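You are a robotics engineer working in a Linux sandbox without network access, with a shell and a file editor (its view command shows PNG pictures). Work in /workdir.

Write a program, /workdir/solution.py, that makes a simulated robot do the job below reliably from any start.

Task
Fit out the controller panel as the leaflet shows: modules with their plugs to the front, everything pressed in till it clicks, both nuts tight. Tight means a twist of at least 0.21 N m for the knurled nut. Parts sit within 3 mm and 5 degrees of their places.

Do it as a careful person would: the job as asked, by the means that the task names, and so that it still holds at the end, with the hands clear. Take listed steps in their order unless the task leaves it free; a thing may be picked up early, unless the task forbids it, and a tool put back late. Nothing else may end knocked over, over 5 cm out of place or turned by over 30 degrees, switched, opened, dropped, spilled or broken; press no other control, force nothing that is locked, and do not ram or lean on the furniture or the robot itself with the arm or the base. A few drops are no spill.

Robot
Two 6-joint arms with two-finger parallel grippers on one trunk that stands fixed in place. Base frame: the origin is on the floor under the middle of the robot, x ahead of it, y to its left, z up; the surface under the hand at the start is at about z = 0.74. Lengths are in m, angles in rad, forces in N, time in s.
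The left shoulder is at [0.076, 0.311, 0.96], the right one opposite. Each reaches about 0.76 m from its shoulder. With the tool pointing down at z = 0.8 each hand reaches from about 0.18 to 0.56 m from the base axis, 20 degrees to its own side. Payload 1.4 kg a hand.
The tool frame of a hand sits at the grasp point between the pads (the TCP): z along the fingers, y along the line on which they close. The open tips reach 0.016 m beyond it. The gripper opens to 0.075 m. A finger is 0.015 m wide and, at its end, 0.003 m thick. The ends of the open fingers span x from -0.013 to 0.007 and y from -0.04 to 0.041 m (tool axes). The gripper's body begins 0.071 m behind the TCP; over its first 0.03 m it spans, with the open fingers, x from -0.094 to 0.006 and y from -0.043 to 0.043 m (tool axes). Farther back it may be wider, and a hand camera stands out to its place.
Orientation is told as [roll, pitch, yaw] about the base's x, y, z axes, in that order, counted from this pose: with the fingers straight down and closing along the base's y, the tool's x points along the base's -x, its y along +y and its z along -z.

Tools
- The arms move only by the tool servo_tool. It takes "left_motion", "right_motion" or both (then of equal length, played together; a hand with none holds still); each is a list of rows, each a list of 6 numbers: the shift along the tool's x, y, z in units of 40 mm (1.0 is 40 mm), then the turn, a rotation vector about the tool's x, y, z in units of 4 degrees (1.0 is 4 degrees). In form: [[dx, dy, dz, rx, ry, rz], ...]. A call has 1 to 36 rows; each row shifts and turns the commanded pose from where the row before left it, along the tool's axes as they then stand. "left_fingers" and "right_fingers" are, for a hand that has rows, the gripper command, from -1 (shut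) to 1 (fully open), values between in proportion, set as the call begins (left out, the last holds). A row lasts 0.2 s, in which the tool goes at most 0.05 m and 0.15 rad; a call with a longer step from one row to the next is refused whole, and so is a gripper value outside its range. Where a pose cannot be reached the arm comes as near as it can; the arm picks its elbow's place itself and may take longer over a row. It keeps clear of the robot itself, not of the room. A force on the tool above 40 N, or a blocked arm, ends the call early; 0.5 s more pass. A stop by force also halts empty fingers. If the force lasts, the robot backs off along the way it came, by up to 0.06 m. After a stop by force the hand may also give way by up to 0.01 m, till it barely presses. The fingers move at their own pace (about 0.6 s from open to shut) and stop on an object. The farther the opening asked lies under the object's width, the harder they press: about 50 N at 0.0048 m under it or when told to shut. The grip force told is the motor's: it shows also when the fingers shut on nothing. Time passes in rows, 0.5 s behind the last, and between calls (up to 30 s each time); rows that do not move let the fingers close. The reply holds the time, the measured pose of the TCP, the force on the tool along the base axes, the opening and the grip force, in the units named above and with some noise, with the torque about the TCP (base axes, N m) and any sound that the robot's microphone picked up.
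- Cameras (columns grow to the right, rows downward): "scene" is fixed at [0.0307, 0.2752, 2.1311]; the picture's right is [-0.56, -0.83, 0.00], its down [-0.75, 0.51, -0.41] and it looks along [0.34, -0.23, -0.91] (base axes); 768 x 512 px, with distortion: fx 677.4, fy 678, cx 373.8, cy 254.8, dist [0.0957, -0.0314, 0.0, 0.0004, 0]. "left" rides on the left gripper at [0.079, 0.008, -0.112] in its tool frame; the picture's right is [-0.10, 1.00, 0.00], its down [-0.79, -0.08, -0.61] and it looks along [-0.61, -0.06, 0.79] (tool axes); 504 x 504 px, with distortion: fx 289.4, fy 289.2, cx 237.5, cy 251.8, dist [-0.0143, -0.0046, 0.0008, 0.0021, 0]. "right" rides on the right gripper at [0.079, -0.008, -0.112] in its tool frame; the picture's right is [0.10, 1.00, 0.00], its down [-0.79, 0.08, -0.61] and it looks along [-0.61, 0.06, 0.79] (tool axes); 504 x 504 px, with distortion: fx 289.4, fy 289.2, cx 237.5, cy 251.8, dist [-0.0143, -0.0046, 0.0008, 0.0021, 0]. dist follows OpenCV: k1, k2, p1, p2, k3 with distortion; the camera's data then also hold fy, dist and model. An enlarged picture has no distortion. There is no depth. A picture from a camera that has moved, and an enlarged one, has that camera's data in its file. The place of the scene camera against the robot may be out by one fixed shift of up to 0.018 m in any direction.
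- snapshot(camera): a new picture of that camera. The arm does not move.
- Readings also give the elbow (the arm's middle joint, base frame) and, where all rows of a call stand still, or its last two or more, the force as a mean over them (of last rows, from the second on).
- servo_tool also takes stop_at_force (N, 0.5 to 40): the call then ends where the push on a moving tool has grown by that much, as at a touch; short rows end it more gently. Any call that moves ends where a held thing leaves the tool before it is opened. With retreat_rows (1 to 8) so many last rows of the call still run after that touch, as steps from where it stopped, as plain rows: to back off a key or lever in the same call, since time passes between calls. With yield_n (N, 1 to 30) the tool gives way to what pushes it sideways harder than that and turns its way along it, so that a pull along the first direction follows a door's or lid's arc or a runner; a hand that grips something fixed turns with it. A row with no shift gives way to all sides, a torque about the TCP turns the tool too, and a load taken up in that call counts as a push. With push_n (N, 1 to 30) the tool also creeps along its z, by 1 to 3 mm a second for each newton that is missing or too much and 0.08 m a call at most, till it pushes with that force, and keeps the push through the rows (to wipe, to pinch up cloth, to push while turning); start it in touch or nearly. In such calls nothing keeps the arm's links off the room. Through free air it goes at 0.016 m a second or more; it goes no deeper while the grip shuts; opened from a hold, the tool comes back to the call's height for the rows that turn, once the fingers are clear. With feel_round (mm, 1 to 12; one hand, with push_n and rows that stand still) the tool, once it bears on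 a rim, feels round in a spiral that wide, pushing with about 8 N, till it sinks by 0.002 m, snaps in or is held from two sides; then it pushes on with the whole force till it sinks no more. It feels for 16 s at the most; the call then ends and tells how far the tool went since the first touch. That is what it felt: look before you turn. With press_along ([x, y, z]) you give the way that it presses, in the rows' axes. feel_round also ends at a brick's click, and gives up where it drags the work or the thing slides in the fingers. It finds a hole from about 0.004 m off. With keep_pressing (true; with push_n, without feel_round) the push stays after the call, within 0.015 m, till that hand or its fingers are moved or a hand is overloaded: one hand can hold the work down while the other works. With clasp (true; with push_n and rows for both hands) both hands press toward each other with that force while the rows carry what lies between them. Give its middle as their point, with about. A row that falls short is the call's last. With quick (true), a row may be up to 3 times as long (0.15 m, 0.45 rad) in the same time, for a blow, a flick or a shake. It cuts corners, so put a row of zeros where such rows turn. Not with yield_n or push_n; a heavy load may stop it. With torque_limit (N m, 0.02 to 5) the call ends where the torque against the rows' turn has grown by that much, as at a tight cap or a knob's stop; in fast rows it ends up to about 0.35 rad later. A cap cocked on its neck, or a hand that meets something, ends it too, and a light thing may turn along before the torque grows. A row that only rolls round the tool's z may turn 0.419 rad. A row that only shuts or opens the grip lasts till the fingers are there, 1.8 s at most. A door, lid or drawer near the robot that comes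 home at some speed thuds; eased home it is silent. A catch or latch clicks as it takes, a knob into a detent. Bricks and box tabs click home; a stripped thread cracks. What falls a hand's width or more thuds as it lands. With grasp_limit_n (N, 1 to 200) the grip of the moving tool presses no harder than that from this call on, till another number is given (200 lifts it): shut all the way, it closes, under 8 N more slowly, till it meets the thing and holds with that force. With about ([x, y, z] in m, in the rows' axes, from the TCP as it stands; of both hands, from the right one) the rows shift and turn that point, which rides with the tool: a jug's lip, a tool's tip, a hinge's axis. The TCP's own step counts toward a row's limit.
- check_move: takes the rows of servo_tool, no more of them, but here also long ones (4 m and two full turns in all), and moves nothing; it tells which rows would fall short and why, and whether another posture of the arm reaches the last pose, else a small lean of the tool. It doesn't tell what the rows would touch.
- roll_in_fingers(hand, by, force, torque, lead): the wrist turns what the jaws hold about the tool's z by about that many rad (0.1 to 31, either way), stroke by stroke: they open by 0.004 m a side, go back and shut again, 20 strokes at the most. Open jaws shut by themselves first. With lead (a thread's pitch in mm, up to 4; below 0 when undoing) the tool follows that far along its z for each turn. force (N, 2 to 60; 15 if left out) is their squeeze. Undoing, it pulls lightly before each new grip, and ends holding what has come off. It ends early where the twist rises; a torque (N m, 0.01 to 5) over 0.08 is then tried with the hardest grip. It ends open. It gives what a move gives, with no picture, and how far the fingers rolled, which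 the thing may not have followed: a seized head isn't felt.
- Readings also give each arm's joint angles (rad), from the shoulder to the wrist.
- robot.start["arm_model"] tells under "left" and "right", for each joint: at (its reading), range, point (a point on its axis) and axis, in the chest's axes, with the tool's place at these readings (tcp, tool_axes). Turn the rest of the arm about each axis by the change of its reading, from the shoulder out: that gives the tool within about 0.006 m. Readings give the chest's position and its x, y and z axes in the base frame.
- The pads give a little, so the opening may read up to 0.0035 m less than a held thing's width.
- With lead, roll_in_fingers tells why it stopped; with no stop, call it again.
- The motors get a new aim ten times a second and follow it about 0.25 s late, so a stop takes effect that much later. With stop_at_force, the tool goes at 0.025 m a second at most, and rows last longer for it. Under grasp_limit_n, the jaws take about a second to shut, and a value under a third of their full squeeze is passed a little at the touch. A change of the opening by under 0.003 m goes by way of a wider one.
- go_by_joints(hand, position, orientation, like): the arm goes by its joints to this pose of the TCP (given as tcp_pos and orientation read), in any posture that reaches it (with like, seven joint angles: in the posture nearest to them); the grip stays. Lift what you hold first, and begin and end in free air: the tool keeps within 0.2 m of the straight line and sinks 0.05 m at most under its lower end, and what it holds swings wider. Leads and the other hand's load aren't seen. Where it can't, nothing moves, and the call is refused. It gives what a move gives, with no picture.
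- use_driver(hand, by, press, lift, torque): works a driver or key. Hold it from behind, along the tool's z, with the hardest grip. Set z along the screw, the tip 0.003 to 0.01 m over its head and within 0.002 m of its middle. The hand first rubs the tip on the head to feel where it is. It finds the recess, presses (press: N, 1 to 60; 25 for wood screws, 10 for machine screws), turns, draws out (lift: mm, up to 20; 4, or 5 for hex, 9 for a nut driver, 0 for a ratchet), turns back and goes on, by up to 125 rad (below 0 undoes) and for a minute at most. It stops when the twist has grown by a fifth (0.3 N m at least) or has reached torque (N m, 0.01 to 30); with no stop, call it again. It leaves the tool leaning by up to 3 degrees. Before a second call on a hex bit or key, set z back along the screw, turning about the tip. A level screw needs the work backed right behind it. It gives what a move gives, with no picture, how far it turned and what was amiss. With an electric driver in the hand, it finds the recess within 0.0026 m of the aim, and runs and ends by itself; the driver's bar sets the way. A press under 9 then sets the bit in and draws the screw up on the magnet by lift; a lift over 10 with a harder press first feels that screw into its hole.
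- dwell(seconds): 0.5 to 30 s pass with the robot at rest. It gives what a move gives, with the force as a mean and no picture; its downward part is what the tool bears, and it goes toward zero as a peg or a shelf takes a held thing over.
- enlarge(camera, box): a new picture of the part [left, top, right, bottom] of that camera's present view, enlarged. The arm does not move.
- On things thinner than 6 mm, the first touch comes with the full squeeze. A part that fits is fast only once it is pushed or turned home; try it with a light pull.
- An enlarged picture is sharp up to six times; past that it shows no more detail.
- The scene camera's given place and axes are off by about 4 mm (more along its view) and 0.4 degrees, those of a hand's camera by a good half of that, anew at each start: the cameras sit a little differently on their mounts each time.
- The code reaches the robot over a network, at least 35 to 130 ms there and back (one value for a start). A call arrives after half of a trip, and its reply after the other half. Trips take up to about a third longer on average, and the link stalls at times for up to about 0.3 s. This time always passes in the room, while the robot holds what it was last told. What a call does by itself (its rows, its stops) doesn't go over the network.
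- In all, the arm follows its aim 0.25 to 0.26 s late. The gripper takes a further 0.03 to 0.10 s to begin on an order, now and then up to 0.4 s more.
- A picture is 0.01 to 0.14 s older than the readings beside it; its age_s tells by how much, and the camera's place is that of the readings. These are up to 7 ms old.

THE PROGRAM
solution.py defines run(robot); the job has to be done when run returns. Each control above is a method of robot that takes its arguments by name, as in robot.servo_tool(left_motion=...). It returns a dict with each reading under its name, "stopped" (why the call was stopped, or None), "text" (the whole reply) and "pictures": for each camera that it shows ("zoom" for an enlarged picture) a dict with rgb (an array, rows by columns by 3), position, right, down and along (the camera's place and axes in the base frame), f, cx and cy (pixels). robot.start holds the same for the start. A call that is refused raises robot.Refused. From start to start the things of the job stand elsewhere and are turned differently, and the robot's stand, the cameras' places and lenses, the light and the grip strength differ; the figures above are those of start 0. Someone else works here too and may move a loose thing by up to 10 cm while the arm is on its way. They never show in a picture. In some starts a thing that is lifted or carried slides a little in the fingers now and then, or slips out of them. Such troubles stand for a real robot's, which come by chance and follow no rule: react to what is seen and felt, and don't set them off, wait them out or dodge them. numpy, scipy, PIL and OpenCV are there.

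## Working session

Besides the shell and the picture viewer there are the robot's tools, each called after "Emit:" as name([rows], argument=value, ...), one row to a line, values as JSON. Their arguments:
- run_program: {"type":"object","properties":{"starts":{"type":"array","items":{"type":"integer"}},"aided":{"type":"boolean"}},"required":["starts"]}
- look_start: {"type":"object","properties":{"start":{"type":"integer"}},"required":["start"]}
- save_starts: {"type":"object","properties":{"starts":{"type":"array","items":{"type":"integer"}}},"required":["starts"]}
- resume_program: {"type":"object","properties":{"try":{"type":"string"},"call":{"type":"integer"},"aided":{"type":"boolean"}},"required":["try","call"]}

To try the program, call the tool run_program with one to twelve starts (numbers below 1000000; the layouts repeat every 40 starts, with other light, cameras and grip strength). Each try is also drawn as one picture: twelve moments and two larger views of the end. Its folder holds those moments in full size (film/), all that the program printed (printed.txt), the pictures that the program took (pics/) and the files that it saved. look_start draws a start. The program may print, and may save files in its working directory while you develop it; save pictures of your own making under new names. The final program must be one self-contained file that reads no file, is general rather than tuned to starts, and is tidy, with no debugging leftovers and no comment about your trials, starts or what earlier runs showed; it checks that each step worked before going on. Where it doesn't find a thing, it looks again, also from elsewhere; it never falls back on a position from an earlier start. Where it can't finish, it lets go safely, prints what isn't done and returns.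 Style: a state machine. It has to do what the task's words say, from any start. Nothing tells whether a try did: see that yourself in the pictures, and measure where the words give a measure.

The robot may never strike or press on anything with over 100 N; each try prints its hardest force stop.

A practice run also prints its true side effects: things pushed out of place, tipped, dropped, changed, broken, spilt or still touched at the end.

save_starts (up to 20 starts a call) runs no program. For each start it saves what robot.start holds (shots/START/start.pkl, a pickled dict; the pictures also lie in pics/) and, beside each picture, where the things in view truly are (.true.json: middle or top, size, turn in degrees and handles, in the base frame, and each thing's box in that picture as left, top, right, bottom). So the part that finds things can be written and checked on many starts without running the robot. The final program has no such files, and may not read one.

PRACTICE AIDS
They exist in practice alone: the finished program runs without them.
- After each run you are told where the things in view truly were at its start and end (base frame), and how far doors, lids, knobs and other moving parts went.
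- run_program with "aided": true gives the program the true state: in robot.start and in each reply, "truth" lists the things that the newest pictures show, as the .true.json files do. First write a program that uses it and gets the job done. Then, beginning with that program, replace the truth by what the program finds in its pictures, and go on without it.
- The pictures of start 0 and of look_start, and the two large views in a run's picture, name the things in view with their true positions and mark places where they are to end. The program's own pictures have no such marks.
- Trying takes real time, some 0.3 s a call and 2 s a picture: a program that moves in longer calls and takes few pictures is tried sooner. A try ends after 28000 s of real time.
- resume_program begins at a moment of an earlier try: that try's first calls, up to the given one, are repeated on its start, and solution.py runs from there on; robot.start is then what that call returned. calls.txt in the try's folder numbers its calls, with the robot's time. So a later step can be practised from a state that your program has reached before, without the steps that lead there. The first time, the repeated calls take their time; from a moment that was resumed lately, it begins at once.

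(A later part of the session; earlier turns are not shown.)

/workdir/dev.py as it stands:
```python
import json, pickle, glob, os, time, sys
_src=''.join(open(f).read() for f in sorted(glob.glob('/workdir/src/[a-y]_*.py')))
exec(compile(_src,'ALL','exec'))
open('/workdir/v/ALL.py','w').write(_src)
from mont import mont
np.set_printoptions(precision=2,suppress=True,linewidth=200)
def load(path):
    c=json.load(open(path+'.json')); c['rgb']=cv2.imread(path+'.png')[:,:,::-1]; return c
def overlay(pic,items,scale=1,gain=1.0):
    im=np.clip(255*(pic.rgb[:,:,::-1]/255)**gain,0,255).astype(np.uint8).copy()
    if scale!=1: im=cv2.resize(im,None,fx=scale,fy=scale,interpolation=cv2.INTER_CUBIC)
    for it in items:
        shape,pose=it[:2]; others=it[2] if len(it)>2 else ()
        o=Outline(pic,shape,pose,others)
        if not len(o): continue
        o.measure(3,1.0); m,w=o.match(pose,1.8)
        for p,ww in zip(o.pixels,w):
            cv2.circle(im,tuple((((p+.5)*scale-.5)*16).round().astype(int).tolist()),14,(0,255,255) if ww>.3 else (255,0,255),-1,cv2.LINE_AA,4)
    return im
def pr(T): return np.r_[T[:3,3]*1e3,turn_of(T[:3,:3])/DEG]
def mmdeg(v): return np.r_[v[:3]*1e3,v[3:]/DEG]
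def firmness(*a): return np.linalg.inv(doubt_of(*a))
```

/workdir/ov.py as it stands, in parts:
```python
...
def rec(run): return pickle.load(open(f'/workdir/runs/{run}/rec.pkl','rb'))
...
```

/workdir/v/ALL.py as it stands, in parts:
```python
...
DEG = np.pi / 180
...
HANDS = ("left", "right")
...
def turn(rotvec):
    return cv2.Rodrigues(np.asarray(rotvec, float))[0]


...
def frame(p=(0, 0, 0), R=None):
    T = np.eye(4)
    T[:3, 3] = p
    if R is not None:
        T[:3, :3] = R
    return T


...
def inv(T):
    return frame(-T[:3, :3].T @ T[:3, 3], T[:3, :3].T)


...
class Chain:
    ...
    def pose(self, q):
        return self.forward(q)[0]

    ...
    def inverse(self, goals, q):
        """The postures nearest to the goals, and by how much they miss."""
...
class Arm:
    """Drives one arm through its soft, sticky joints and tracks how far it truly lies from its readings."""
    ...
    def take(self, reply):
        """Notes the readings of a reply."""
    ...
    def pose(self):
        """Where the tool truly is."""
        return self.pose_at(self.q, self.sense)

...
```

```bash
cd /workdir; cat > an2.py <<'E'
from ov import *
np.set_printoptions(precision=1)
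for run in sys.argv[1:]:
    R=rec(run)
    class Rb: start=R['start']
    for side in HANDS:
        A=Arm(Rb,side);F=[f for f in R['fix'] if f['side']==side and f['name']=='panel']
        print(run,side)
        E=[]
        for f in F:
            T=f['pose']@inv(f['seen']);q,_=A.chain.inverse(T,f['q']);e=(q-f['q'])*1e3;E.append(e)
        m=np.median(E,0);print('   median',m)
        for f,e in zip(F,E):
            if f['post'][0,0]<(.25e-3)**2: print(f"{f['call']:4d}",f['q'].round(2)*100,'s',''.join('+' if s>.5 else '-' if s<-.5 else '0' for s in f['sense']),'err',e-m,'lag',((f['aim']-f['q'])*1e3).round().astype(int))
E
python an2.py 008_start5 008_start0
```

```text
008_start5 left
   median [  5.7  47.5 -82.9  81.2  29.7  53.9]
  16 [ 39.  72. 103. 124. 163.  38.] s ++-+++ err [ -5.6   7.2  -4.3 -11.5   0.2  -7.9] lag [  2  19 -18   8   8   8]
  19 [ 51.  75. 126.  56. 183.  39.] s +++-++ err [ -4.   -5.7  13.6 -13.3  -0.2  -5. ] lag [  5  10  12 -12   5   5]
  93 [ 41.  89. 117.  39. 179.  28.] s ++0+++ err [-0.6  1.4 -1.7 -1.7 -1.  -2.5] lag [ 7 -5  5 -5 11 11]
  95 [ 41.  90. 118.  37. 180.  28.] s -++-+0 err [ 4.1  2.1 -4.4  1.4  1.6  1.4] lag [  1 -12  16 -12  10   2]
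  97 [ 40.  91. 121.  33. 180.  27.] s -++-+- err [ 5.3  1.1 -2.6  0.8  3.8  2.1] lag [  2 -12  12 -13  12  -3]
  99 [ 40.  91. 122.  30. 180.  27.] s -++-+- err [ 4.8  0.  -2.8  0.7  4.   0.9] lag [ 2 -5  4  4  8 -4]
 101 [ 39.  91. 124.  28. 175.  24.] s --+--- err [ 7.3 -4.2  2.1 -1.4  0.5  2.1] lag [  2 -24   1   1   0   3]
 104 [ 37.  92. 125.  24. 176.  25.] s ---+++ err [ 5.5 -0.  -1.2  6.2 10.5  1.8] lag [  9 -79 -48  87  -3  -6]
008_start5 right
   median [-38.6  42.9 -65.6  74.3 -52.  -52.9]
  27 [ 49.  88.  76. 136. 166.  49.] s ++-00+ err [  0.4  36.7 -66.6  32.3   9.    0.7] lag [  6  20 -24  16   5   4]
  30 [ 65.  92.  94.  71. 195.  57.] s +++-+0 err [-0.6  2.3 -3.1  1.5 -1.4 -0.4] lag [ 6  9  9 -9  6  4]
  44 [ 57.  90. 116.  66. 184.  54.] s ++-+++ err [-0.1 -1.7  3.1 -1.5  1.4  0.4] lag [ 1 20  3 -9  6  4]
  46 [ 57.  92. 118.  62. 184.  54.] s +++--- err [ 0.3  3.8 -9.3 10.5  3.7  1.8] lag [ 4 23 -7  1 -5 -5]
  48 [ 57.  93. 120.  58. 183.  53.] s +++--- err [ 0.1  1.7 -6.5  9.8  3.7  1.7] lag [ 2 18 -2 -4 -9 -6]
  50 [ 57.  93. 121.  57. 183.  53.] s +++--- err [ 0.8  2.3 -8.3 11.3  4.   2.2] lag [ 2 24 -1 -5 -5 -4]
  52 [ 57.  96. 121.  55. 184.  53.] s +++-+0 err [-0.4  2.9 -9.3 11.5  3.7  1.6] lag [ -3   7 -12   3  -3   0]
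  55 [ 57.  92. 118.  62. 184.  53.] s +--++0 err [  0.3   8.  -12.2  12.4   3.1   0.8] lag [ -3 -14 -36  30  -4   0]
  68 [ 79.  98. 104.  53. 211.  68.] s ++-+++ err [ -2.   -9.8  21.9 -15.8  -1.7  -5.4] lag [ -2  16 -12   3   7   6]
  70 [ 79. 101. 103.  50. 209.  67.] s ++---- err [-3.5 -6.7 15.2 -8.8 -4.  -2.7] lag [  1  13 -27   4  -4  -4]
  72 [ 80. 101. 107.  46. 210.  68.] s +++-++ err [ -4.1  -8.5  20.  -13.7  -4.6  -5.6] lag [  0  13 -14   5  13   7]
  74 [ 80. 101. 108.  44. 210.  68.] s +++-++ err [ -3.8 -10.1  21.8 -14.9  -4.6  -6.1] lag [ -3  18 -14  12   9   4]
  76 [ 79.  99. 113.  38. 209.  64.] s --+--- err [  3.7 -15.5  26.2 -15.6  -2.5  -3.7] lag [ -7  -3 -21  16   3  -1]
  79 [ 77. 102. 112.  34. 209.  66.] s -+-+0+ err [  2.3  -6.6  19.6 -13.9  -5.6  -5. ] lag [  3 -69 -56 102   1 -20]
008_start0 left
   median [  32.2  -87.7  151.5 -147.5   68.6  112.8]
  22 [ 38.  72. 104. 123. 164.  38.] s +000++ err [ -4.    4.5 -26.6  19.2  -8.2   4.3] lag [  5  14 -18  10   8   5]
  25 [ 48.  85. 109.  74. 179.  31.] s +++-+- err [ -0.4   9.5 -27.   20.5   4.    6. ] lag [  6  11  12 -20   9  -3]
  77 [ 40. 103.  93.  62. 179.  21.] s ++00-- err [-5.5 -5.4 10.6 -0.1 -0.   0.5] lag [ 5  5 -7 -6 -4 -3]
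  79 [ 40. 104.  95.  59. 179.  21.] s -++-+- err [ 2.1 -5.2 12.6 -2.3  3.6  0.7] lag [  0   4 -12  -8   6   1]
  81 [ 39. 105.  97.  55. 178.  21.] s -++--- err [ 1.6 -3.5  9.6 -1.8  3.6  0.4] lag [-3  2 -9 -8 -9 -4]
  83 [ 39. 105.  97.  55. 178.  21.] s -++--- err [ 2.  -4.1 10.2 -1.6  4.4  0.4] lag [ -1   5  -2 -16  -5   0]
  85 [ 38. 106.  97.  53. 175.  18.] s -++--- err [ 3.7 -7.1 15.6 -6.6  5.4  1.3] lag [  3 -10 -14  -1  -2   5]
  88 [ 35. 108.  96.  46. 173.  19.] s -+---+ err [  1.6  -8.5  22.4 -10.    4.1  -0.4] lag [ 15 -66 -55  98  18  -6]
 101 [ 39.  91. 109.  47. 174.  17.] s ++-+++ err [-6.4  0.1 -2.8  2.7 -1.4 -4.4] lag [ 29 -29 -73  96 -10   9]
 109 [ 39. 107. 119.  13. 172.  18.] s +++--+ err [  0.3  15.3 -22.2   8.1  -2.8  -2.2] lag [ 24 -58 -44  73 -16   5]
 112 [ 39. 104. 118.  24. 173.  19.] s +--+++ err [  0.4  14.7 -21.5  12.3   0.   -1.1] lag [  22 -105  -64   50  -28    1]
008_start0 right
   median [-10.   14.3 -21.2  27.   -3.6 -17.3]
  33 [ 50.  87.  76. 136. 166.  49.] s ++-+++ err [ -1.9   6.  -10.2   0.2   2.4   2.2] lag [  0  28 -32  15   6   3]
  36 [ 62.  97.  88.  78. 191.  53.] s ++0-++ err [-3.2 -4.7 11.  -8.4 -2.9 -2.8] lag [  1   7  18 -21   8   4]
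  50 [ 54.  90. 116.  66. 179.  50.] s ++0+++ err [-1.6 -6.  11.7 -8.9 -1.9 -2.2] lag [ -2  24 -13   8   5   1]
  52 [ 53.  93. 113.  66. 178.  50.] s -+-+-0 err [ 1.9 -1.1  3.4 -2.8  1.6 -0.3] lag [ -8  16 -10 -10  -8  -8]
  54 [ 53.  93. 117.  61. 178.  50.] s -++-+0 err [ 1.1 -0.   1.7 -0.2 -0.1 -0.2] lag [ -2 -13  17 -20   6 -12]
  56 [ 53.  94. 118.  60. 178.  50.] s -++-+0 err [ 1.3  0.  -1.7  3.3  0.2  0.6] lag [-2 17 -4 -6  5 -6]
  58 [ 53.  97. 118.  59. 178.  50.] s -+--0- err [ 0.4  1.3 -2.8  3.7 -0.2  0.2] lag [ -4   6 -14   1  -1  -2]
  61 [ 53.  93. 114.  66. 178.  49.] s 0--+0- err [-0.4  2.6 -2.5  3.7  0.1  0.2] lag [ -5 -13 -42  29  -1  -1]
```

```bash
cd /workdir; cat > an3.py <<'E'
from ov import *
np.set_printoptions(precision=0,formatter={'float':lambda v:f'{v:5.0f}'})
run=sys.argv[1];R=rec(run);side=sys.argv[2];lo,hi=map(int,sys.argv[3:5])
class Rb: start=R['start']
A=Arm(Rb,side);T=A.chain.pose(A.q);aim=A.q.copy()
for i,(n,k,r) in enumerate(R['rec']):
    rows=k.get(side+'_motion')
    if not rows: continue
    aims=[];a=aim
    for row in rows:
        T=T@frame(np.array(row[:3])*.04,turn(np.array(row[3:])*4*DEG));a=A.chain.inverse(T,a)[0];aims.append(a)
    q0=A.q;A.take(r)
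    if r['stopped']: aims.append(A.q);T=A.chain.pose(A.q)
    if lo<=i+1<=hi: print(f'{i+1:3d} n{len(rows):2d} lag0',(aim-q0)*1e3,'daim',(aims[-1]-aim)*1e3,'dq',(A.q-q0)*1e3,'lag',(aims[-1]-A.q)*1e3,'lastrow',(aims[-1]-(aims[-2] if len(aims)>1 else aim))[1:4]*1e3)
    aim=aims[-1]
E
python an3.py 008_start5 left 81 99; python an3.py 008_start5 right 32 74; python an3.py 008_start0 right 38 56
```

```text
 81 n16 lag0 [   -8   -13     4    14    -7   -10] daim [  866   514  -333 -1043  -113  -271] dq [  852   500  -340 -1029  -105  -276] lag [    5     1    11     0   -15    -4] lastrow [   13    11   -25]
 82 n 3 lag0 [    5     1    11     0   -15    -4] daim [    0     0     0     0     0     0] dq [   -0     1    -1     1    -1    -2] lag [    6     1    11    -1   -14    -2] lastrow [    0     0     0]
 84 n 4 lag0 [    6     1    11    -1   -14    -2] daim [    7    30    41   -64   -10    16] dq [    5    37    35   -55    -9     4] lag [    8    -6    17   -10   -15    10] lastrow [    3     3    -6]
 86 n 3 lag0 [    8    -6    17   -10   -15    10] daim [    2    20    15   -48    18     3] dq [    3    21    10   -47     5     4] lag [    7    -7    22   -11    -2    10] lastrow [    3     2    -8]
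 87 n 2 lag0 [    7    -7    22   -11    -2    10] daim [    0     0     0     0     0     0] dq [   -0    -0     6   -10    -3     0] lag [    8    -7    16    -1     1     9] lastrow [    0     0     0]
 88 n 3 lag0 [    8    -7    16    -1     1     9] daim [    0     0     0     0     0     0] dq [    0    -0    -0     0     0    -0] lag [    8    -6    16    -2     1     9] lastrow [    0     0     0]
 89 n 5 lag0 [    8    -6    16    -2     1     9] daim [   -1  -114   -75   165    -0     0] dq [    2   -78   -55   162     3    -0] lag [    5   -42    -4     2    -2     9] lastrow [   -6    -4    10]
 91 n11 lag0 [    5   -42    -4     2    -2     9] daim [  346   407  -645   292   400   493] dq [  342   371  -656   299   387   492] lag [    9    -6     7    -6    11    11] lastrow [    7    15   -22]
 92 n 3 lag0 [    9    -6     7    -6    11    11] daim [    0     0     0     0     0     0] dq [    2    -1     2    -1    -0    -0] lag [    7    -5     5    -5    11    11] lastrow [    0     0     0]
 94 n 3 lag0 [    7    -5     5    -5    11    11] daim [  -13    11    15   -31     2   -12] dq [   -7    18     5   -23     3    -3] lag [    1   -12    16   -12    10     2] lastrow [    2     2    -5]
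 96 n 4 lag0 [    1   -12    16   -12    10     2] daim [   -6     7    28   -41     2   -13] dq [   -8     8    32   -39    -0    -8] lag [    2   -12    12   -13    12    -3] lastrow [    0     3    -4]
 98 n 2 lag0 [    2   -12    12   -13    12    -3] daim [    0     8     6    -9    -3     0] dq [    1     1    14   -26     1     1] lag [    2    -5     4     4     8    -4] lastrow [    2     2    -4]
 32 n16 lag0 [   -4    -6     7     4   -10    -2] daim [  967   800  -763  -650   109    49] dq [  959   774  -763  -639    99    51] lag [    5    21     7    -7     0    -4] lastrow [   11    11   -22]
 33 n 3 lag0 [    5    21     7    -7     0    -4] daim [    0     0     0     0     0     0] dq [    0    -1     4    -3    -1    -2] lag [    5    21     3    -4     1    -3] lastrow [    0     0     0]
 35 n 4 lag0 [    5    21     3    -4     1    -3] daim [  -19    34    32   -48   -15   -10] dq [  -11    37    35   -52    -8   -10] lag [   -4    19    -0    -0    -6    -2] lastrow [    3     2    -4]
 37 n 5 lag0 [   -4    19    -0    -0    -6    -2] daim [   -3    34    11   -48    17    13] dq [   -3    37     4   -39    14     7] lag [   -5    15     7   -10    -2     4] lastrow [    2     1    -3]
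 38 n 2 lag0 [   -5    15     7   -10    -2     4] daim [    0     0     0     0     0     0] dq [   -1    -1     8   -11    -4    -1] lag [   -4    16    -1     1     1     6] lastrow [    0     0     0]
 39 n 3 lag0 [   -4    16    -1     1     1     6] daim [    0     0     0     0     0     0] dq [    0     0    -1     0     0     0] lag [   -4    15    -0     1     1     5] lastrow [    0     0     0]
 40 n 5 lag0 [   -4    15    -0     1     1     5] daim [   -0  -100   -81   146    -0    -0] dq [   -2   -67   -72   143    -4    -1] lag [   -2   -18    -9     4     5     7] lastrow [   -5    -4     9]
 42 n11 lag0 [   -2   -18    -9     4     5     7] daim [  394   168  -235   164   157   354] dq [  392   127  -245   174   156   356] lag [    1    22     1    -7     6     5] lastrow [    7    14   -21]
 43 n 3 lag0 [    1    22     1    -7     6     5] daim [    0     0     0     0     0     0] dq [    0     3    -2     2     1     1] lag [    1    20     3    -9     6     4] lastrow [    0     0     0]
 45 n 4 lag0 [    1    20     3    -9     6     4] daim [    3    19     9   -26   -19   -14] dq [   -0    15    19   -36    -8    -5] lag [    4    23    -7     1    -5    -5] lastrow [    2     1    -3]
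 47 n 4 lag0 [    4    23    -7     1    -5    -5] daim [   -1     6    31   -45    -6    -6] dq [    0    11    25   -40    -3    -5] lag [    2    18    -2    -4    -9    -6] lastrow [    1     2    -4]
 49 n 2 lag0 [    2    18    -2    -4    -9    -6] daim [   -1    10     5   -11     0     1] dq [   -1     4     4    -9    -3    -1] lag [    2    24    -1    -5    -5    -4] lastrow [    2     2    -4]
 51 n 3 lag0 [    2    24    -1    -5    -5    -4] daim [   -0    -2     1   -13    10     7] dq [    1    22    -1   -19     4     3] lag [    0     0     0     0     0     0] lastrow [   -2     1   -13]
 53 n 2 lag0 [    0     0     0     0     0     0] daim [    0     0     0     0     0     0] dq [    0     0     0    -6     3    -1] lag [   -0    -0    -0     6    -3     1] lastrow [    0     0     0]
 54 n 5 lag0 [   -0    -0    -0     6    -3     1] daim [    0   -59   -54    91     0     0] dq [   -0   -37   -31    70    -1     0] lag [    0   -22   -24    27    -1     0] lastrow [   -3    -3     6]
 56 n11 lag0 [    0   -22   -24    27    -1     0] daim [ -205  -790  1417  -892   -19  -249] dq [ -199  -812  1397  -882   -17  -241] lag [   -6     0    -4    18    -3    -7] lastrow [   27    12   -39]
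 57 n 3 lag0 [   -6     0    -4    18    -3    -7] daim [    0     0     0     0     0     0] dq [   -1     3    -0     2    -1    -1] lag [   -5    -3    -4    16    -2    -6] lastrow [    0     0     0]
 59 n 4 lag0 [   -5    -3    -4    16    -2    -6] daim [  -18    60    35   -96   -15   -24] dq [  -17    66    21   -83   -15   -26] lag [   -7    -9    10     3    -1    -4] lastrow [    5     3    -9]
 61 n 5 lag0 [   -7    -9    10     3    -1    -4] daim [   16    69    18   -86    30    23] dq [    2    67    26   -99     9     2] lag [    8    -7     2    15    20    17] lastrow [    4     1    -6]
 62 n 2 lag0 [    8    -7     2    15    20    17] daim [    0     0     0     0     0     0] dq [    1     3    -1     2     0     2] lag [    7   -11     3    13    19    16] lastrow [    0     0     0]
 63 n 3 lag0 [    7   -11     3    13    19    16] daim [    0     0     0     0     0     0] dq [   -0     0     0    -0    -0    -0] lag [    7   -11     3    13    19    16] lastrow [    0     0     0]
 64 n 5 lag0 [    7   -11     3    13    19    16] daim [   -3  -222   -84   272    -0    -1] dq [   -1  -199   -73   267     8     7] lag [    5   -34    -8    18    11     8] lastrow [  -11    -5    16]
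 66 n14 lag0 [    5   -34    -8    18    11     8] daim [  438   972 -1495   687   289   408] dq [  441   929 -1504   705   290   410] lag [    2     9     1    -1    10     7] lastrow [    7    17   -24]
 67 n 3 lag0 [    2     9     1    -1    10     7] daim [    0     0     0     0     0     0] dq [    0    -0     1    -1     0     0] lag [    2     9     0    -0    10     6] lastrow [    0     0     0]
 69 n 4 lag0 [    2     9     0    -0    10     6] daim [    4    27   -29   -24   -29   -20] dq [    1    31   -15   -25   -18   -11] lag [    5     6   -14     1    -2    -3] lastrow [    3    -1    -2]
 71 n 4 lag0 [    5     6   -14     1    -2    -3] daim [    1     5    57   -46    24    16] dq [    2     4    44   -47     7     6] lag [    4     6    -2     2    15     7] lastrow [    0     4    -4]
 73 n 2 lag0 [    4     6    -2     2    15     7] daim [   -2     6     8   -12    -1    -0] dq [    1     1     9   -19     3     3] lag [    1    11    -2     9    12     4] lastrow [    2     2    -4]
 38 n16 lag0 [   -2    -5     8     4    -7    -2] daim [  942   806  -793  -630   105    22] dq [  936   787  -787  -618    90    21] lag [    4    15     2    -7     8    -1] lastrow [   10    12   -22]
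 39 n 3 lag0 [    4    15     2    -7     8    -1] daim [    0     0     0     0     0     0] dq [   -0    -0     0    -0    -0    -0] lag [    4    15     2    -7     8    -0] lastrow [    0     0     0]
 41 n 4 lag0 [    4    15     2    -7     8    -0] daim [  -17    25    27   -41     0   -11] dq [  -11    24    28   -47     0    -6] lag [   -2    17     1    -1     8    -5] lastrow [    2     2    -4]
 43 n 5 lag0 [   -2    17     1    -1     8    -5] daim [   -2    34    15   -46     5    -1] dq [   -1    31    15   -45     4    -2] lag [   -3    20     2    -3     9    -4] lastrow [    2     1    -3]
 44 n 2 lag0 [   -3    20     2    -3     9    -4] daim [    0     0     0     0     0     0] dq [    0     1     0    -1     2     0] lag [   -3    19     2    -2     7    -4] lastrow [    0     0     0]
 45 n 3 lag0 [   -3    19     2    -2     7    -4] daim [    0     0     0     0     0     0] dq [   -0    -0     0    -0    -0    -0] lag [   -3    19     1    -2     8    -4] lastrow [    0     0     0]
 46 n 5 lag0 [   -3    19     1    -2     8    -4] daim [    0  -100  -100   157    -1    -0] dq [    1   -69   -79   146     2    -1] lag [   -3   -12   -19     9     5    -3] lastrow [   -4    -4     9]
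 48 n10 lag0 [   -3   -12   -19     9     5    -3] daim [  380   140  -167   108   138   356] dq [  378   102  -175   108   136   350] lag [   -1    26   -11     8     6     3] lastrow [    8    16   -24]
 49 n 3 lag0 [   -1    26   -11     8     6     3] daim [    0     0     0     0     0     0] dq [    1     3     2     1     1     2] lag [   -2    24   -13     8     5     1] lastrow [    0     0     0]
 51 n 3 lag0 [   -2    24   -13     8     5     1] daim [  -10    20   -27   -18   -22   -12] dq [   -5    27   -30    -0    -9    -3] lag [   -8    16   -10   -10    -8    -8] lastrow [    3    -1    -3]
 53 n 5 lag0 [   -8    16   -10   -10    -8    -8] daim [    5   -29    65   -56    19    -4] dq [   -0    -1    37   -47     5    -0] lag [   -2   -13    17   -20     6   -12] lastrow [   -0     4    -4]
 55 n 2 lag0 [   -2   -13    17   -20     6   -12] daim [    0    38    -8    -2     0     5] dq [   -0     8    14   -16     0    -1] lag [   -2    17    -4    -6     5    -6] lastrow [    2     2    -4]
```

```bash
cd /workdir && ls && wc -l src/*.py && cat src/a_geo.py src/b_vis.py
```

```text
an2.py
an3.py
ana1.py
ba0.py
ba1.py
ba2.py
ba3.py
bal.py
build.py
dev.py
devtail.py
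fake.py
fing0.py
fing1.py
kin.py
lib0.py
lib1.py
mont.py
ov.py
pics
plot.py
pm0.py
pm1.py
pm2.py
pm3.py
runs
shots
sid.py
sid2.py
solution.py
src
start0
t1.py
v
x1.py
xcommon.py
   92 src/a_geo.py
  361 src/b_vis.py
  158 src/c_parts.py
  223 src/d_arm.py
  111 src/e_hand.py
  945 total
import functools
import itertools

import cv2
import numpy as np
from scipy import ndimage
from scipy.spatial import ConvexHull
from scipy.spatial.transform import Rotation

MM = 1e-3
DEG = np.pi / 180
TABLE_Z = 0.74
UP = np.array([0.0, 0.0, 1.0])
TOOL_DOWN = np.diag([-1.0, 1.0, -1.0])
HANDS = ("left", "right")


# ---------------------------------------------------------------- poses

def unit(v):
    v = np.asarray(v, float)
    return v / np.maximum(np.linalg.norm(v, axis=-1, keepdims=True), 1e-12)


def turn(rotvec):
    return cv2.Rodrigues(np.asarray(rotvec, float))[0]


def turn_of(R):
    return Rotation.from_matrix(R).as_rotvec()


def frame(p=(0, 0, 0), R=None):
    T = np.eye(4)
    T[:3, 3] = p
    if R is not None:
        T[:3, :3] = R
    return T


def shift(x=0.0, y=0.0, z=0.0):
    """A shift given in millimetres."""
    return frame(np.array([x, y, z]) * MM)


def yawed(angle):
    return frame(R=turn(UP * angle))


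def leaning(yaw, lean):
    """Tool turn with the closing line level and the tips leaning away from the camera."""
    return frame(R=turn(UP * yaw) @ turn([0, -lean, 0]) @ TOOL_DOWN)


def inv(T):
    return frame(-T[:3, :3].T @ T[:3, 3], T[:3, :3].T)


def apply(T, points):
    return np.asarray(points) @ T[:3, :3].T + T[:3, 3]


def nudged(T, step, pivot=None):
    """T shifted by step[:3] and turned by step[3:] about the pivot (outer axes)."""
    pivot = T[:3, 3] if pivot is None else pivot
    R = turn(step[3:])
    return frame(pivot + step[:3] + R @ (T[:3, 3] - pivot), R @ T[:3, :3])


def gap(T, goal):
    """The step that nudges T onto the goal."""
    return np.r_[goal[:3, 3] - T[:3, 3], turn_of(goal[:3, :3] @ T[:3, :3].T)]


def between(T, goal, share):
    return nudged(T, gap(T, goal) * share)


def raised(T, height):
    return frame(UP * height) @ T


def yaw_of(T):
    return np.arctan2(T[1, 0] - T[0, 1], T[0, 0] + T[1, 1])


def tilt_of(T):
    return np.arccos(np.clip(T[2, 2], -1, 1))


def wrapped(angle, period=2 * np.pi):
    return (angle + period / 2) % period - period / 2


# ---------------------------------------------------------------- shapes

class Shape:
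    """A rigid thing made of convex solids and of outlines on their faces (given in mm)."""

    def __init__(self):
        self.solids = []
        self.edges = []

    def prism(self, outline, z0, z1, colour, radius=0.0, smooth=False, creases=True):
        """An upright prism over a counter-clockwise outline; without a colour it only hides and blocks."""
        outline = np.asarray(outline, float)
        low = np.c_[outline, np.full(len(outline), z0)] * MM
        high = np.c_[outline, np.full(len(outline), z1)] * MM
        along = np.roll(low, -1, 0) - low
        sides = unit(np.c_[along[:, 1], -along[:, 0], along[:, 2]])
        normals = np.vstack([sides, UP, -UP])
        offsets = np.r_[(sides * low).sum(1), z1 * MM, -z0 * MM]
        self.solids.append((normals, offsets, np.vstack([low, high])))
        if colour is not None:
            for i in range(len(outline)):
                j = (i + 1) % len(outline)
                self.edge(high[i], high[j], sides[i], UP, colour, radius, creases)
                self.edge(low[i], low[j], sides[i], -UP, colour, radius, creases)
                self.edge(low[j], high[j], sides[i], sides[j], colour,
                          0 if smooth else radius, creases and not smooth)
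        return self

    def box(self, x, y, z, colour, **look):
        return self.prism(rectangle(x, y), z[0], z[1], colour, **look)

    def hull(self, points):
        points = np.asarray(points, float) * MM
        planes = np.unique(ConvexHull(points).equations.round(7), axis=0)
        self.solids.append((planes[:, :3], -planes[:, 3], points))
        return self

    def opening(self, outline, z, colour):
        """The rim of a hole in an upward face of the given colour."""
        rim = np.c_[outline, np.full(len(outline), z)] * MM
        for a, b in zip(rim, np.roll(rim, -1, 0)):
            self.edge(b, a, UP, UP, colour, 0, True)
        return self

    def edge(self, a, b, face, other_face, colour, radius, crease):
        self.edges.append(np.r_[a, b, face, other_face, colour, radius * MM, crease])

    def table(self):
        return np.array(self.edges, float)

    def corners(self):
        return np.vstack([solid[2] for solid in self.solids])

    def skin(self):
        """Points along the edges of the solids, about 7 mm apart."""
        points = []
        for normals, offsets, corners in self.solids:
            touching = (np.abs(corners @ normals.T - offsets) < 1e-6).astype(int)
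            for i, j in np.argwhere(np.triu(touching @ touching.T >= 2, 1)):
                count = 2 + int(np.linalg.norm(corners[i] - corners[j]) / (7 * MM))
                points.append(np.linspace(corners[i], corners[j], count))
        points = np.vstack(points)
        return points[np.unique((points / (2.5 * MM)).round(), axis=0, return_index=True)[1]]

    def hides(self, eye, points, slack=0.0):
        """Which of the points lie behind or inside a solid, seen from the eye (own axes)."""
        rays = points - eye
        hidden = np.zeros(len(points), bool)
        for normals, offsets, _ in self.solids:
            room = offsets + slack - normals @ eye
            rate = rays @ normals.T
            reach = room / np.where(np.abs(rate) < 1e-12, 1e-12, rate)
            enter = np.where(rate < 0, reach, 0).max(1)
            leave = np.where(rate >= 0, reach, 1).min(1)
            hidden |= (enter < leave) & (enter < 1)
        return hidden

    def distance(self, points):
        """A lower bound of each point's distance from the solids (own axes)."""
        return np.min([(points @ n.T - d).max(-1) for n, d, _ in self.solids], axis=0)


def room_between(shape, pose, other, other_pose, enough=25 * MM):
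    """The gap between two shapes, as far as it is under enough; below 0 where they overlap."""
    least = enough
    relative = inv(other_pose) @ pose
    for moved, still, T in ((shape, other, relative), (other, shape, inv(relative))):
        low, high = still.corners.min(0) - enough, still.corners.max(0) + enough
        corners = apply(T, moved.corners)
        if (corners.max(0) < low).any() or (corners.min(0) > high).any():
            return least
        points = apply(T, moved.skin)
        points = points[((points > low) & (points < high)).all(1)]
        if len(points):
            least = min(least, still.distance(points).min())
    return least


def rectangle(x, y):
    return np.array([[x[0], y[0]], [x[1], y[0]], [x[1], y[1]], [x[0], y[1]]], float)


def polygon(x, y, radius, sides=20, phase=0.0):
    angle = phase + np.arange(sides) * 2 * np.pi / sides
    return np.c_[x + radius * np.cos(angle), y + radius * np.sin(angle)]


def around(middle, half):
    return middle - half, middle + half


# ---------------------------------------------------------------- pictures

class Picture:
    """A camera picture with its lens and its pose; a coarser grain widens the search for edges in it."""

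    def __init__(self, shot, pose=None, grain=1.0):
        self.rgb = np.asarray(shot["rgb"], np.float32)
        self.grain = grain
        axes = np.array([shot["right"], shot["down"], shot["along"]], float).T
        self.pose = frame(shot["position"], Rotation.from_matrix(axes).as_matrix()) if pose is None else pose
        self.focal = np.array([shot["f"], shot.get("fy", shot["f"])], float)
        self.centre = np.array([shot["cx"], shot["cy"]], float)
        self.dist = np.array(shot.get("dist", np.zeros(5)), float)
        self.size = np.array(self.rgb.shape[1::-1])

    @property
    def eye(self):
        return self.pose[:3, 3]

    def project(self, points):
        """Pixels of the points; those behind the camera land far outside."""
        local = (np.asarray(points) - self.eye) @ self.pose[:3, :3]
        xy = local[..., :2] / np.maximum(local[..., 2:], 1e-3)
        x, y = xy[..., 0], xy[..., 1]
        r2 = np.minimum(x * x + y * y, 1.8)
        k1, k2, p1, p2, k3 = self.dist
        gain = 1 + r2 * (k1 + r2 * (k2 + r2 * k3))
        x0, y0 = np.clip(x, -1.3, 1.3), np.clip(y, -1.3, 1.3)
        bent = np.stack([x * gain + 2 * p1 * x0 * y0 + p2 * (r2 + 2 * x0 * x0),
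                         y * gain + 2 * p2 * x0 * y0 + p1 * (r2 + 2 * y0 * y0)], -1)
        return np.where(local[..., 2:] > 0.01, bent * self.focal + self.centre, -1e4)

    def rays(self, pixels):
        matrix = np.array([[self.focal[0], 0, self.centre[0]], [0, self.focal[1], self.centre[1]], [0, 0, 1]])
        xy = cv2.undistortPoints(np.asarray(pixels, float).reshape(-1, 1, 2), matrix, self.dist)[:, 0]
        return unit(np.c_[xy, np.ones(len(xy))] @ self.pose[:3, :3].T)

    def inside(self, pixels, margin=3):
        return ((pixels > margin) & (pixels < self.size - 1 - margin)).all(-1)

    def sample(self, pixels, image=None):
        flat = np.asarray(pixels, np.float32).reshape(-1, 2)
        count = len(flat)
        flat = np.vstack([flat, np.zeros((-count % 1024 or (count == 0) * 1024, 2), np.float32)])
        image = self.rgb if image is None else image
        out = cv2.remap(image, flat.reshape(-1, 1024, 2), None, cv2.INTER_LINEAR, borderMode=cv2.BORDER_REPLICATE)
        return out.reshape((-1,) + image.shape[2:])[:count].reshape(np.shape(pixels)[:-1] + image.shape[2:])


def likeness(seen, colour):
    """How well (0 to 1) a seen colour fits a paint under unknown shading."""
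    colour = np.asarray(colour, np.float32)
    shade = np.clip((seen * colour).sum(-1) / (colour * colour).sum(-1), 0.3, 1.45)
    miss = np.linalg.norm(seen - shade[..., None] * colour, axis=-1)
    return 1 / (1 + (miss / (14 + 0.17 * np.linalg.norm(seen, axis=-1))) ** 4)


class Outline:
    """Points along those edges of a shape that a picture should show."""

    def __init__(self, picture, shape, pose, others=(), spacing=7.0, limit=700):
        self.picture = picture
        table = shape.table
        eye = apply(inv(pose), picture.eye)
        sight = unit(eye - (table[:, :3] + table[:, 3:6]) / 2)
        facing = np.c_[(table[:, 6:9] * sight).sum(1), (table[:, 9:12] * sight).sum(1)]
        rim = (facing.max(1) > 0) & (facing.min(1) <= 0)
        crease = (facing.min(1) > 0.08) & (table[:, 16] > 0)
        ends = picture.project(apply(pose, table[:, :6].reshape(-1, 2, 3)))
        length = np.minimum(np.linalg.norm(ends[:, 1] - ends[:, 0], axis=1), 1500)
        counts = np.where(rim | crease, np.maximum(np.round(length / spacing - 0.3), length > 2.5), 0).astype(int)
        edge = np.repeat(np.arange(len(table)), counts)
        share = (np.arange(len(edge)) - np.repeat(np.cumsum(counts) - counts, counts) + 0.7) / (counts[edge] + 0.4)
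        points = self.points_on(table, edge, share, rim[edge], eye)
        keep = np.flatnonzero(picture.inside(picture.project(apply(pose, points)), 4))
        keep = keep[np.linspace(0, len(keep) - 1, min(len(keep), 2 * limit)).astype(int)]
        near = points[keep] + unit(eye - points[keep]) * (0.4 * MM + 3 * table[edge[keep], 15:16])
        shown = ~shape.hides(eye, near, -0.05 * MM)
        for other, other_pose, slack in others:
            back = inv(other_pose)
            shown &= ~other.hides(apply(back, picture.eye), apply(back @ pose, near), slack)
        keep = keep[shown]
        keep = keep[np.linspace(0, len(keep) - 1, min(len(keep), limit)).astype(int)]
        self.edge, self.share, self.rim, self.points = edge[keep], share[keep], rim[edge[keep]], points[keep]
        row = table[self.edge]
        self.colour = row[:, 12:15]
        self.trust = np.where(self.rim | (row[:, 15] == 0), 1.0, 0.4)
        self.span = np.minimum(length[self.edge] / np.maximum(counts[self.edge], 1), spacing)
        along = unit(row[:, 3:6] - row[:, :3])
        self.pixels = picture.project(apply(pose, self.points))
        self.along = unit(picture.project(apply(pose, self.points + along * 1e-4)) - self.pixels)
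        self.normal = self.along[:, ::-1] * [1, -1]
        outward = np.where(self.rim[:, None], row[:, 6:9] + row[:, 9:12], np.cross(along, row[:, 6:9]))
        side = ((picture.project(apply(pose, self.points + outward * 1e-4)) - self.pixels) * self.normal).sum(1)
        self.normal *= np.where(side < 0, -1, 1)[:, None]

    @staticmethod
    def points_on(table, edge, share, rim, eye):
        row = table[edge]
        points = row[:, :3] + (row[:, 3:6] - row[:, :3]) * share[:, None]
        corner = row[:, 6:9] + row[:, 9:12]
        grazed = unit(np.cross(row[:, 3:6] - row[:, :3], points - eye))
        grazed *= np.sign((grazed * corner).sum(1))[:, None]
        return points + row[:, 15:16] * (np.where(rim[:, None], grazed, unit(corner)) - corner)

    def __len__(self):
        return len(self.points)

    def measure(self, reach, blur):
        """Finds up to three colour steps across the outline at each point."""
        steps = np.arange(-reach - 5, reach + 6)
        slide = np.linspace(-0.4, 0.4, 5)[None, :, None] * self.span[:, None, None] * self.along[:, None, :]
        grid = (self.pixels[:, None, :] + slide)[:, None] + steps[None, :, None, None] * self.normal[:, None, None, :]
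        profile = self.picture.sample(grid).mean(2)
        slope = np.linalg.norm(ndimage.gaussian_filter1d(profile, blur, axis=1, order=1), axis=2)
        level = ndimage.gaussian_filter1d(np.linalg.norm(profile, axis=2), 2.5, axis=1)
        contrast = slope / (level + 90)
        strength = contrast ** 2 / (contrast ** 2 + 0.012 ** 2) * (0.55 + np.minimum(contrast / 0.2, 0.45))
        strength *= np.roll(likeness(profile, self.colour[:, None, :]), 3, axis=1)
        peak = (slope >= np.roll(slope, 1, 1)) & (slope > np.roll(slope, -1, 1)) & (np.abs(steps) <= reach)
        strength *= peak & self.picture.inside(grid[:, :, 2], 1)
        best = np.argsort(-strength, axis=1)[:, :3].clip(1, len(steps) - 2)
        before, at, after = (np.take_along_axis(slope, best + k, 1) for k in (-1, 0, 1))
        fine = np.clip(0.5 * (before - after) / np.minimum(before - 2 * at + after, -1e-6), -0.5, 0.5)
        self.offsets = steps[best] + fine
        self.strength = np.take_along_axis(strength, best, 1)

    def match(self, pose, width):
        """Each point's miss (px) to its likeliest colour step, and that step's weight."""
        moved = ((self.picture.project(apply(pose, self.points)) - self.pixels) * self.normal).sum(1)
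        miss = self.offsets - moved[:, None]
        weight = self.strength / (1 + (miss / width) ** 2) ** 2
        best = weight.argmax(1)[:, None]
        return np.take_along_axis(miss, best, 1)[:, 0], np.take_along_axis(weight, best, 1)[:, 0]

    def slopes(self, pose, pivot):
        """How each point moves across the outline (px) as the pose is nudged."""
        points = apply(pose, self.points)
        here = self.picture.project(points)
        by_shift = np.stack([((self.picture.project(points + d) - here) * self.normal).sum(1)
                             for d in np.eye(3) * 1e-5], 1) / 1e-5
        return np.c_[by_shift, np.cross(points - pivot, by_shift)]


class Fit:
    """A pose found in pictures: with the share of its outline that was met, and its uncertainty."""

    def __init__(self, pose, score=0.0, count=0, doubt=None):
        self.pose, self.score, self.count, self.doubt = pose, score, count, doubt


def doubt_of(shifts, turns, axes=None):
    """The covariance of a pose that is good to so many mm and degrees along the given axes."""
    sigma = np.r_[np.broadcast_to(shifts, 3) * MM, np.broadcast_to(turns, 3) * DEG]
    both = np.kron(np.eye(2), np.eye(3) if axes is None else axes)
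    return both @ np.diag(sigma ** 2) @ both.T


def fit_pose(pictures, shape, start, doubt, others=(), reaches=(10, 5, 3), guess=None, pivot=None):
    """Draws a shape's edges onto the colour steps of the pictures, held near a guess with this doubt."""
    prior = np.linalg.inv(doubt)
    guess = start if guess is None else guess
    anchor = np.zeros(3) if pivot is None else apply(inv(guess), pivot)
    pose = start
    for reach in reaches:
        outlines = [o for o in (Outline(p, shape, pose, others) for p in pictures) if len(o)]
        if sum(map(len, outlines)) < 12:
            return Fit(pose)
        for outline in outlines:
            outline.measure(round(reach * outline.picture.grain), 1.0 if reach < 8 else 1.3)
        for width in np.geomspace(0.8 * reach, max(1.0, 0.2 * reach), 6):
            centre = apply(pose, anchor)
            away = np.r_[apply(guess, anchor) - centre, gap(pose, guess)[3:]]
            normal, pull = prior.copy(), prior @ away
            for outline in outlines:
                miss, weight = outline.match(pose, width * outline.picture.grain)
                slopes = outline.slopes(pose, centre)
                weighted = slopes.T * (weight * outline.trust / (1.0 + 0.5 * width ** 2) / outline.picture.grain)
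                normal += weighted @ slopes
                pull += weighted @ miss
            pose = nudged(pose, np.linalg.solve(normal, pull), centre)
    met = np.concatenate([np.minimum(o.match(pose, 1.8 * o.picture.grain)[1] / 0.45, 1) * o.trust for o in outlines])
    score = met.sum() / sum(o.trust.sum() for o in outlines)
    return Fit(pose, score, len(met), np.linalg.inv(normal))


def sweep(picture, shape, guesses, doubt, pivot, others=(), keep=3):
    """Slides the guesses across the picture as far as the doubt allows; gives the poses that match best."""
    tried = []
    for guess in guesses:
        outline = Outline(picture, shape, guess, others, limit=200)
        if len(outline) < 12:
            continue
        root = np.linalg.cholesky(doubt)
        points = apply(guess, outline.points)
        moves = np.array([picture.project(apply(nudged(np.eye(4), 0.1 * step, pivot), points)) - outline.pixels
                          for step in root.T]) / 0.1
        drift = moves.mean(1)
        _, sizes, ways = np.linalg.svd((moves - drift[:, None]).reshape(6, -1).T, full_matrices=False)
        radius = np.clip(3 * np.linalg.norm(drift, 2), 5, 70)
        count = min(3, int(sizes[0] / np.sqrt(len(points)) / max(1.5, radius / 15)))
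        for share in np.linspace(-2, 2, 2 * count + 1) if count else [0]:
            step = root @ (share * (ways[0] - np.linalg.pinv(drift.T) @ drift.T @ ways[0]))
            tried.append((nudged(guess, step, pivot), root @ np.linalg.pinv(drift.T), radius))
    if not tried:
        return []
    radius = max(entry[2] for entry in tried)
    scale = max(1.0, radius / 22)
    smooth = cv2.GaussianBlur(picture.rgb, (0, 0), 1.1 * scale)
    level = np.linalg.norm(smooth, axis=2)[..., None] + 90
    dx, dy = (cv2.Sobel(smooth, cv2.CV_32F, *d, scale=scale / 8) / level for d in ((1, 0), (0, 1)))
    tensor = np.dstack([(dx * dx).sum(2), (dx * dy).sum(2), (dy * dy).sum(2)])
    ticks = np.arange(-radius, radius + 0.1, 1.5 * scale)
    slides = np.stack(np.meshgrid(ticks, ticks), -1)
    paints, found = {}, []
    for pose, follow, _ in tried:
        outline = Outline(picture, shape, pose, others, limit=200)
        if len(outline) < 12:
            continue
        spots = outline.pixels + slides[:, :, None, :]
        nx, ny = outline.normal.T
        t = picture.sample(spots, tensor)
        across = t[..., 0] * nx * nx + 2 * t[..., 1] * nx * ny + t[..., 2] * ny * ny
        vote = np.maximum(3 * across - 2 * (t[..., 0] + t[..., 2]), 0)
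        vote = np.sqrt(vote / (vote + 0.035 ** 2)) * picture.inside(spots, 0)
        for colour in np.unique(outline.colour, axis=0):
            if tuple(colour) not in paints:
                paints[tuple(colour)] = likeness(smooth, colour).astype(np.float32)
            own = (outline.colour == colour).all(1)
            inner = spots[:, :, own] - outline.normal[own] * (1.5 + 1.5 * scale)
            vote[:, :, own] *= picture.sample(inner, paints[tuple(colour)])
        score = (vote * outline.trust).sum(2) / (outline.trust.sum() + 8)
        for row, column in np.argwhere((score == ndimage.maximum_filter(score, 7)) & (score > 0.6 * score.max())):
            found.append((score[row, column], nudged(pose, follow @ slides[row, column], pivot)))
    return [pose for _, pose in sorted(found, key=lambda entry: -entry[0])[:keep]]


def find_pose(pictures, shape, guess, doubt, pivot, others=(), good=0.8):
    """Fits a shape at the guess and, unless that is plainly right, wherever else the doubt lets it be."""
    best = fit_pose(pictures, shape, guess, doubt, others, pivot=pivot)
    if best.score < good:
        for start in sweep(pictures[0], shape, [guess], doubt, pivot, others):
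            fit = fit_pose(pictures, shape, start, doubt, others, (12, 7, 4, 3), guess, pivot)
            best = fit if fit.score > best.score else best
    return best
```

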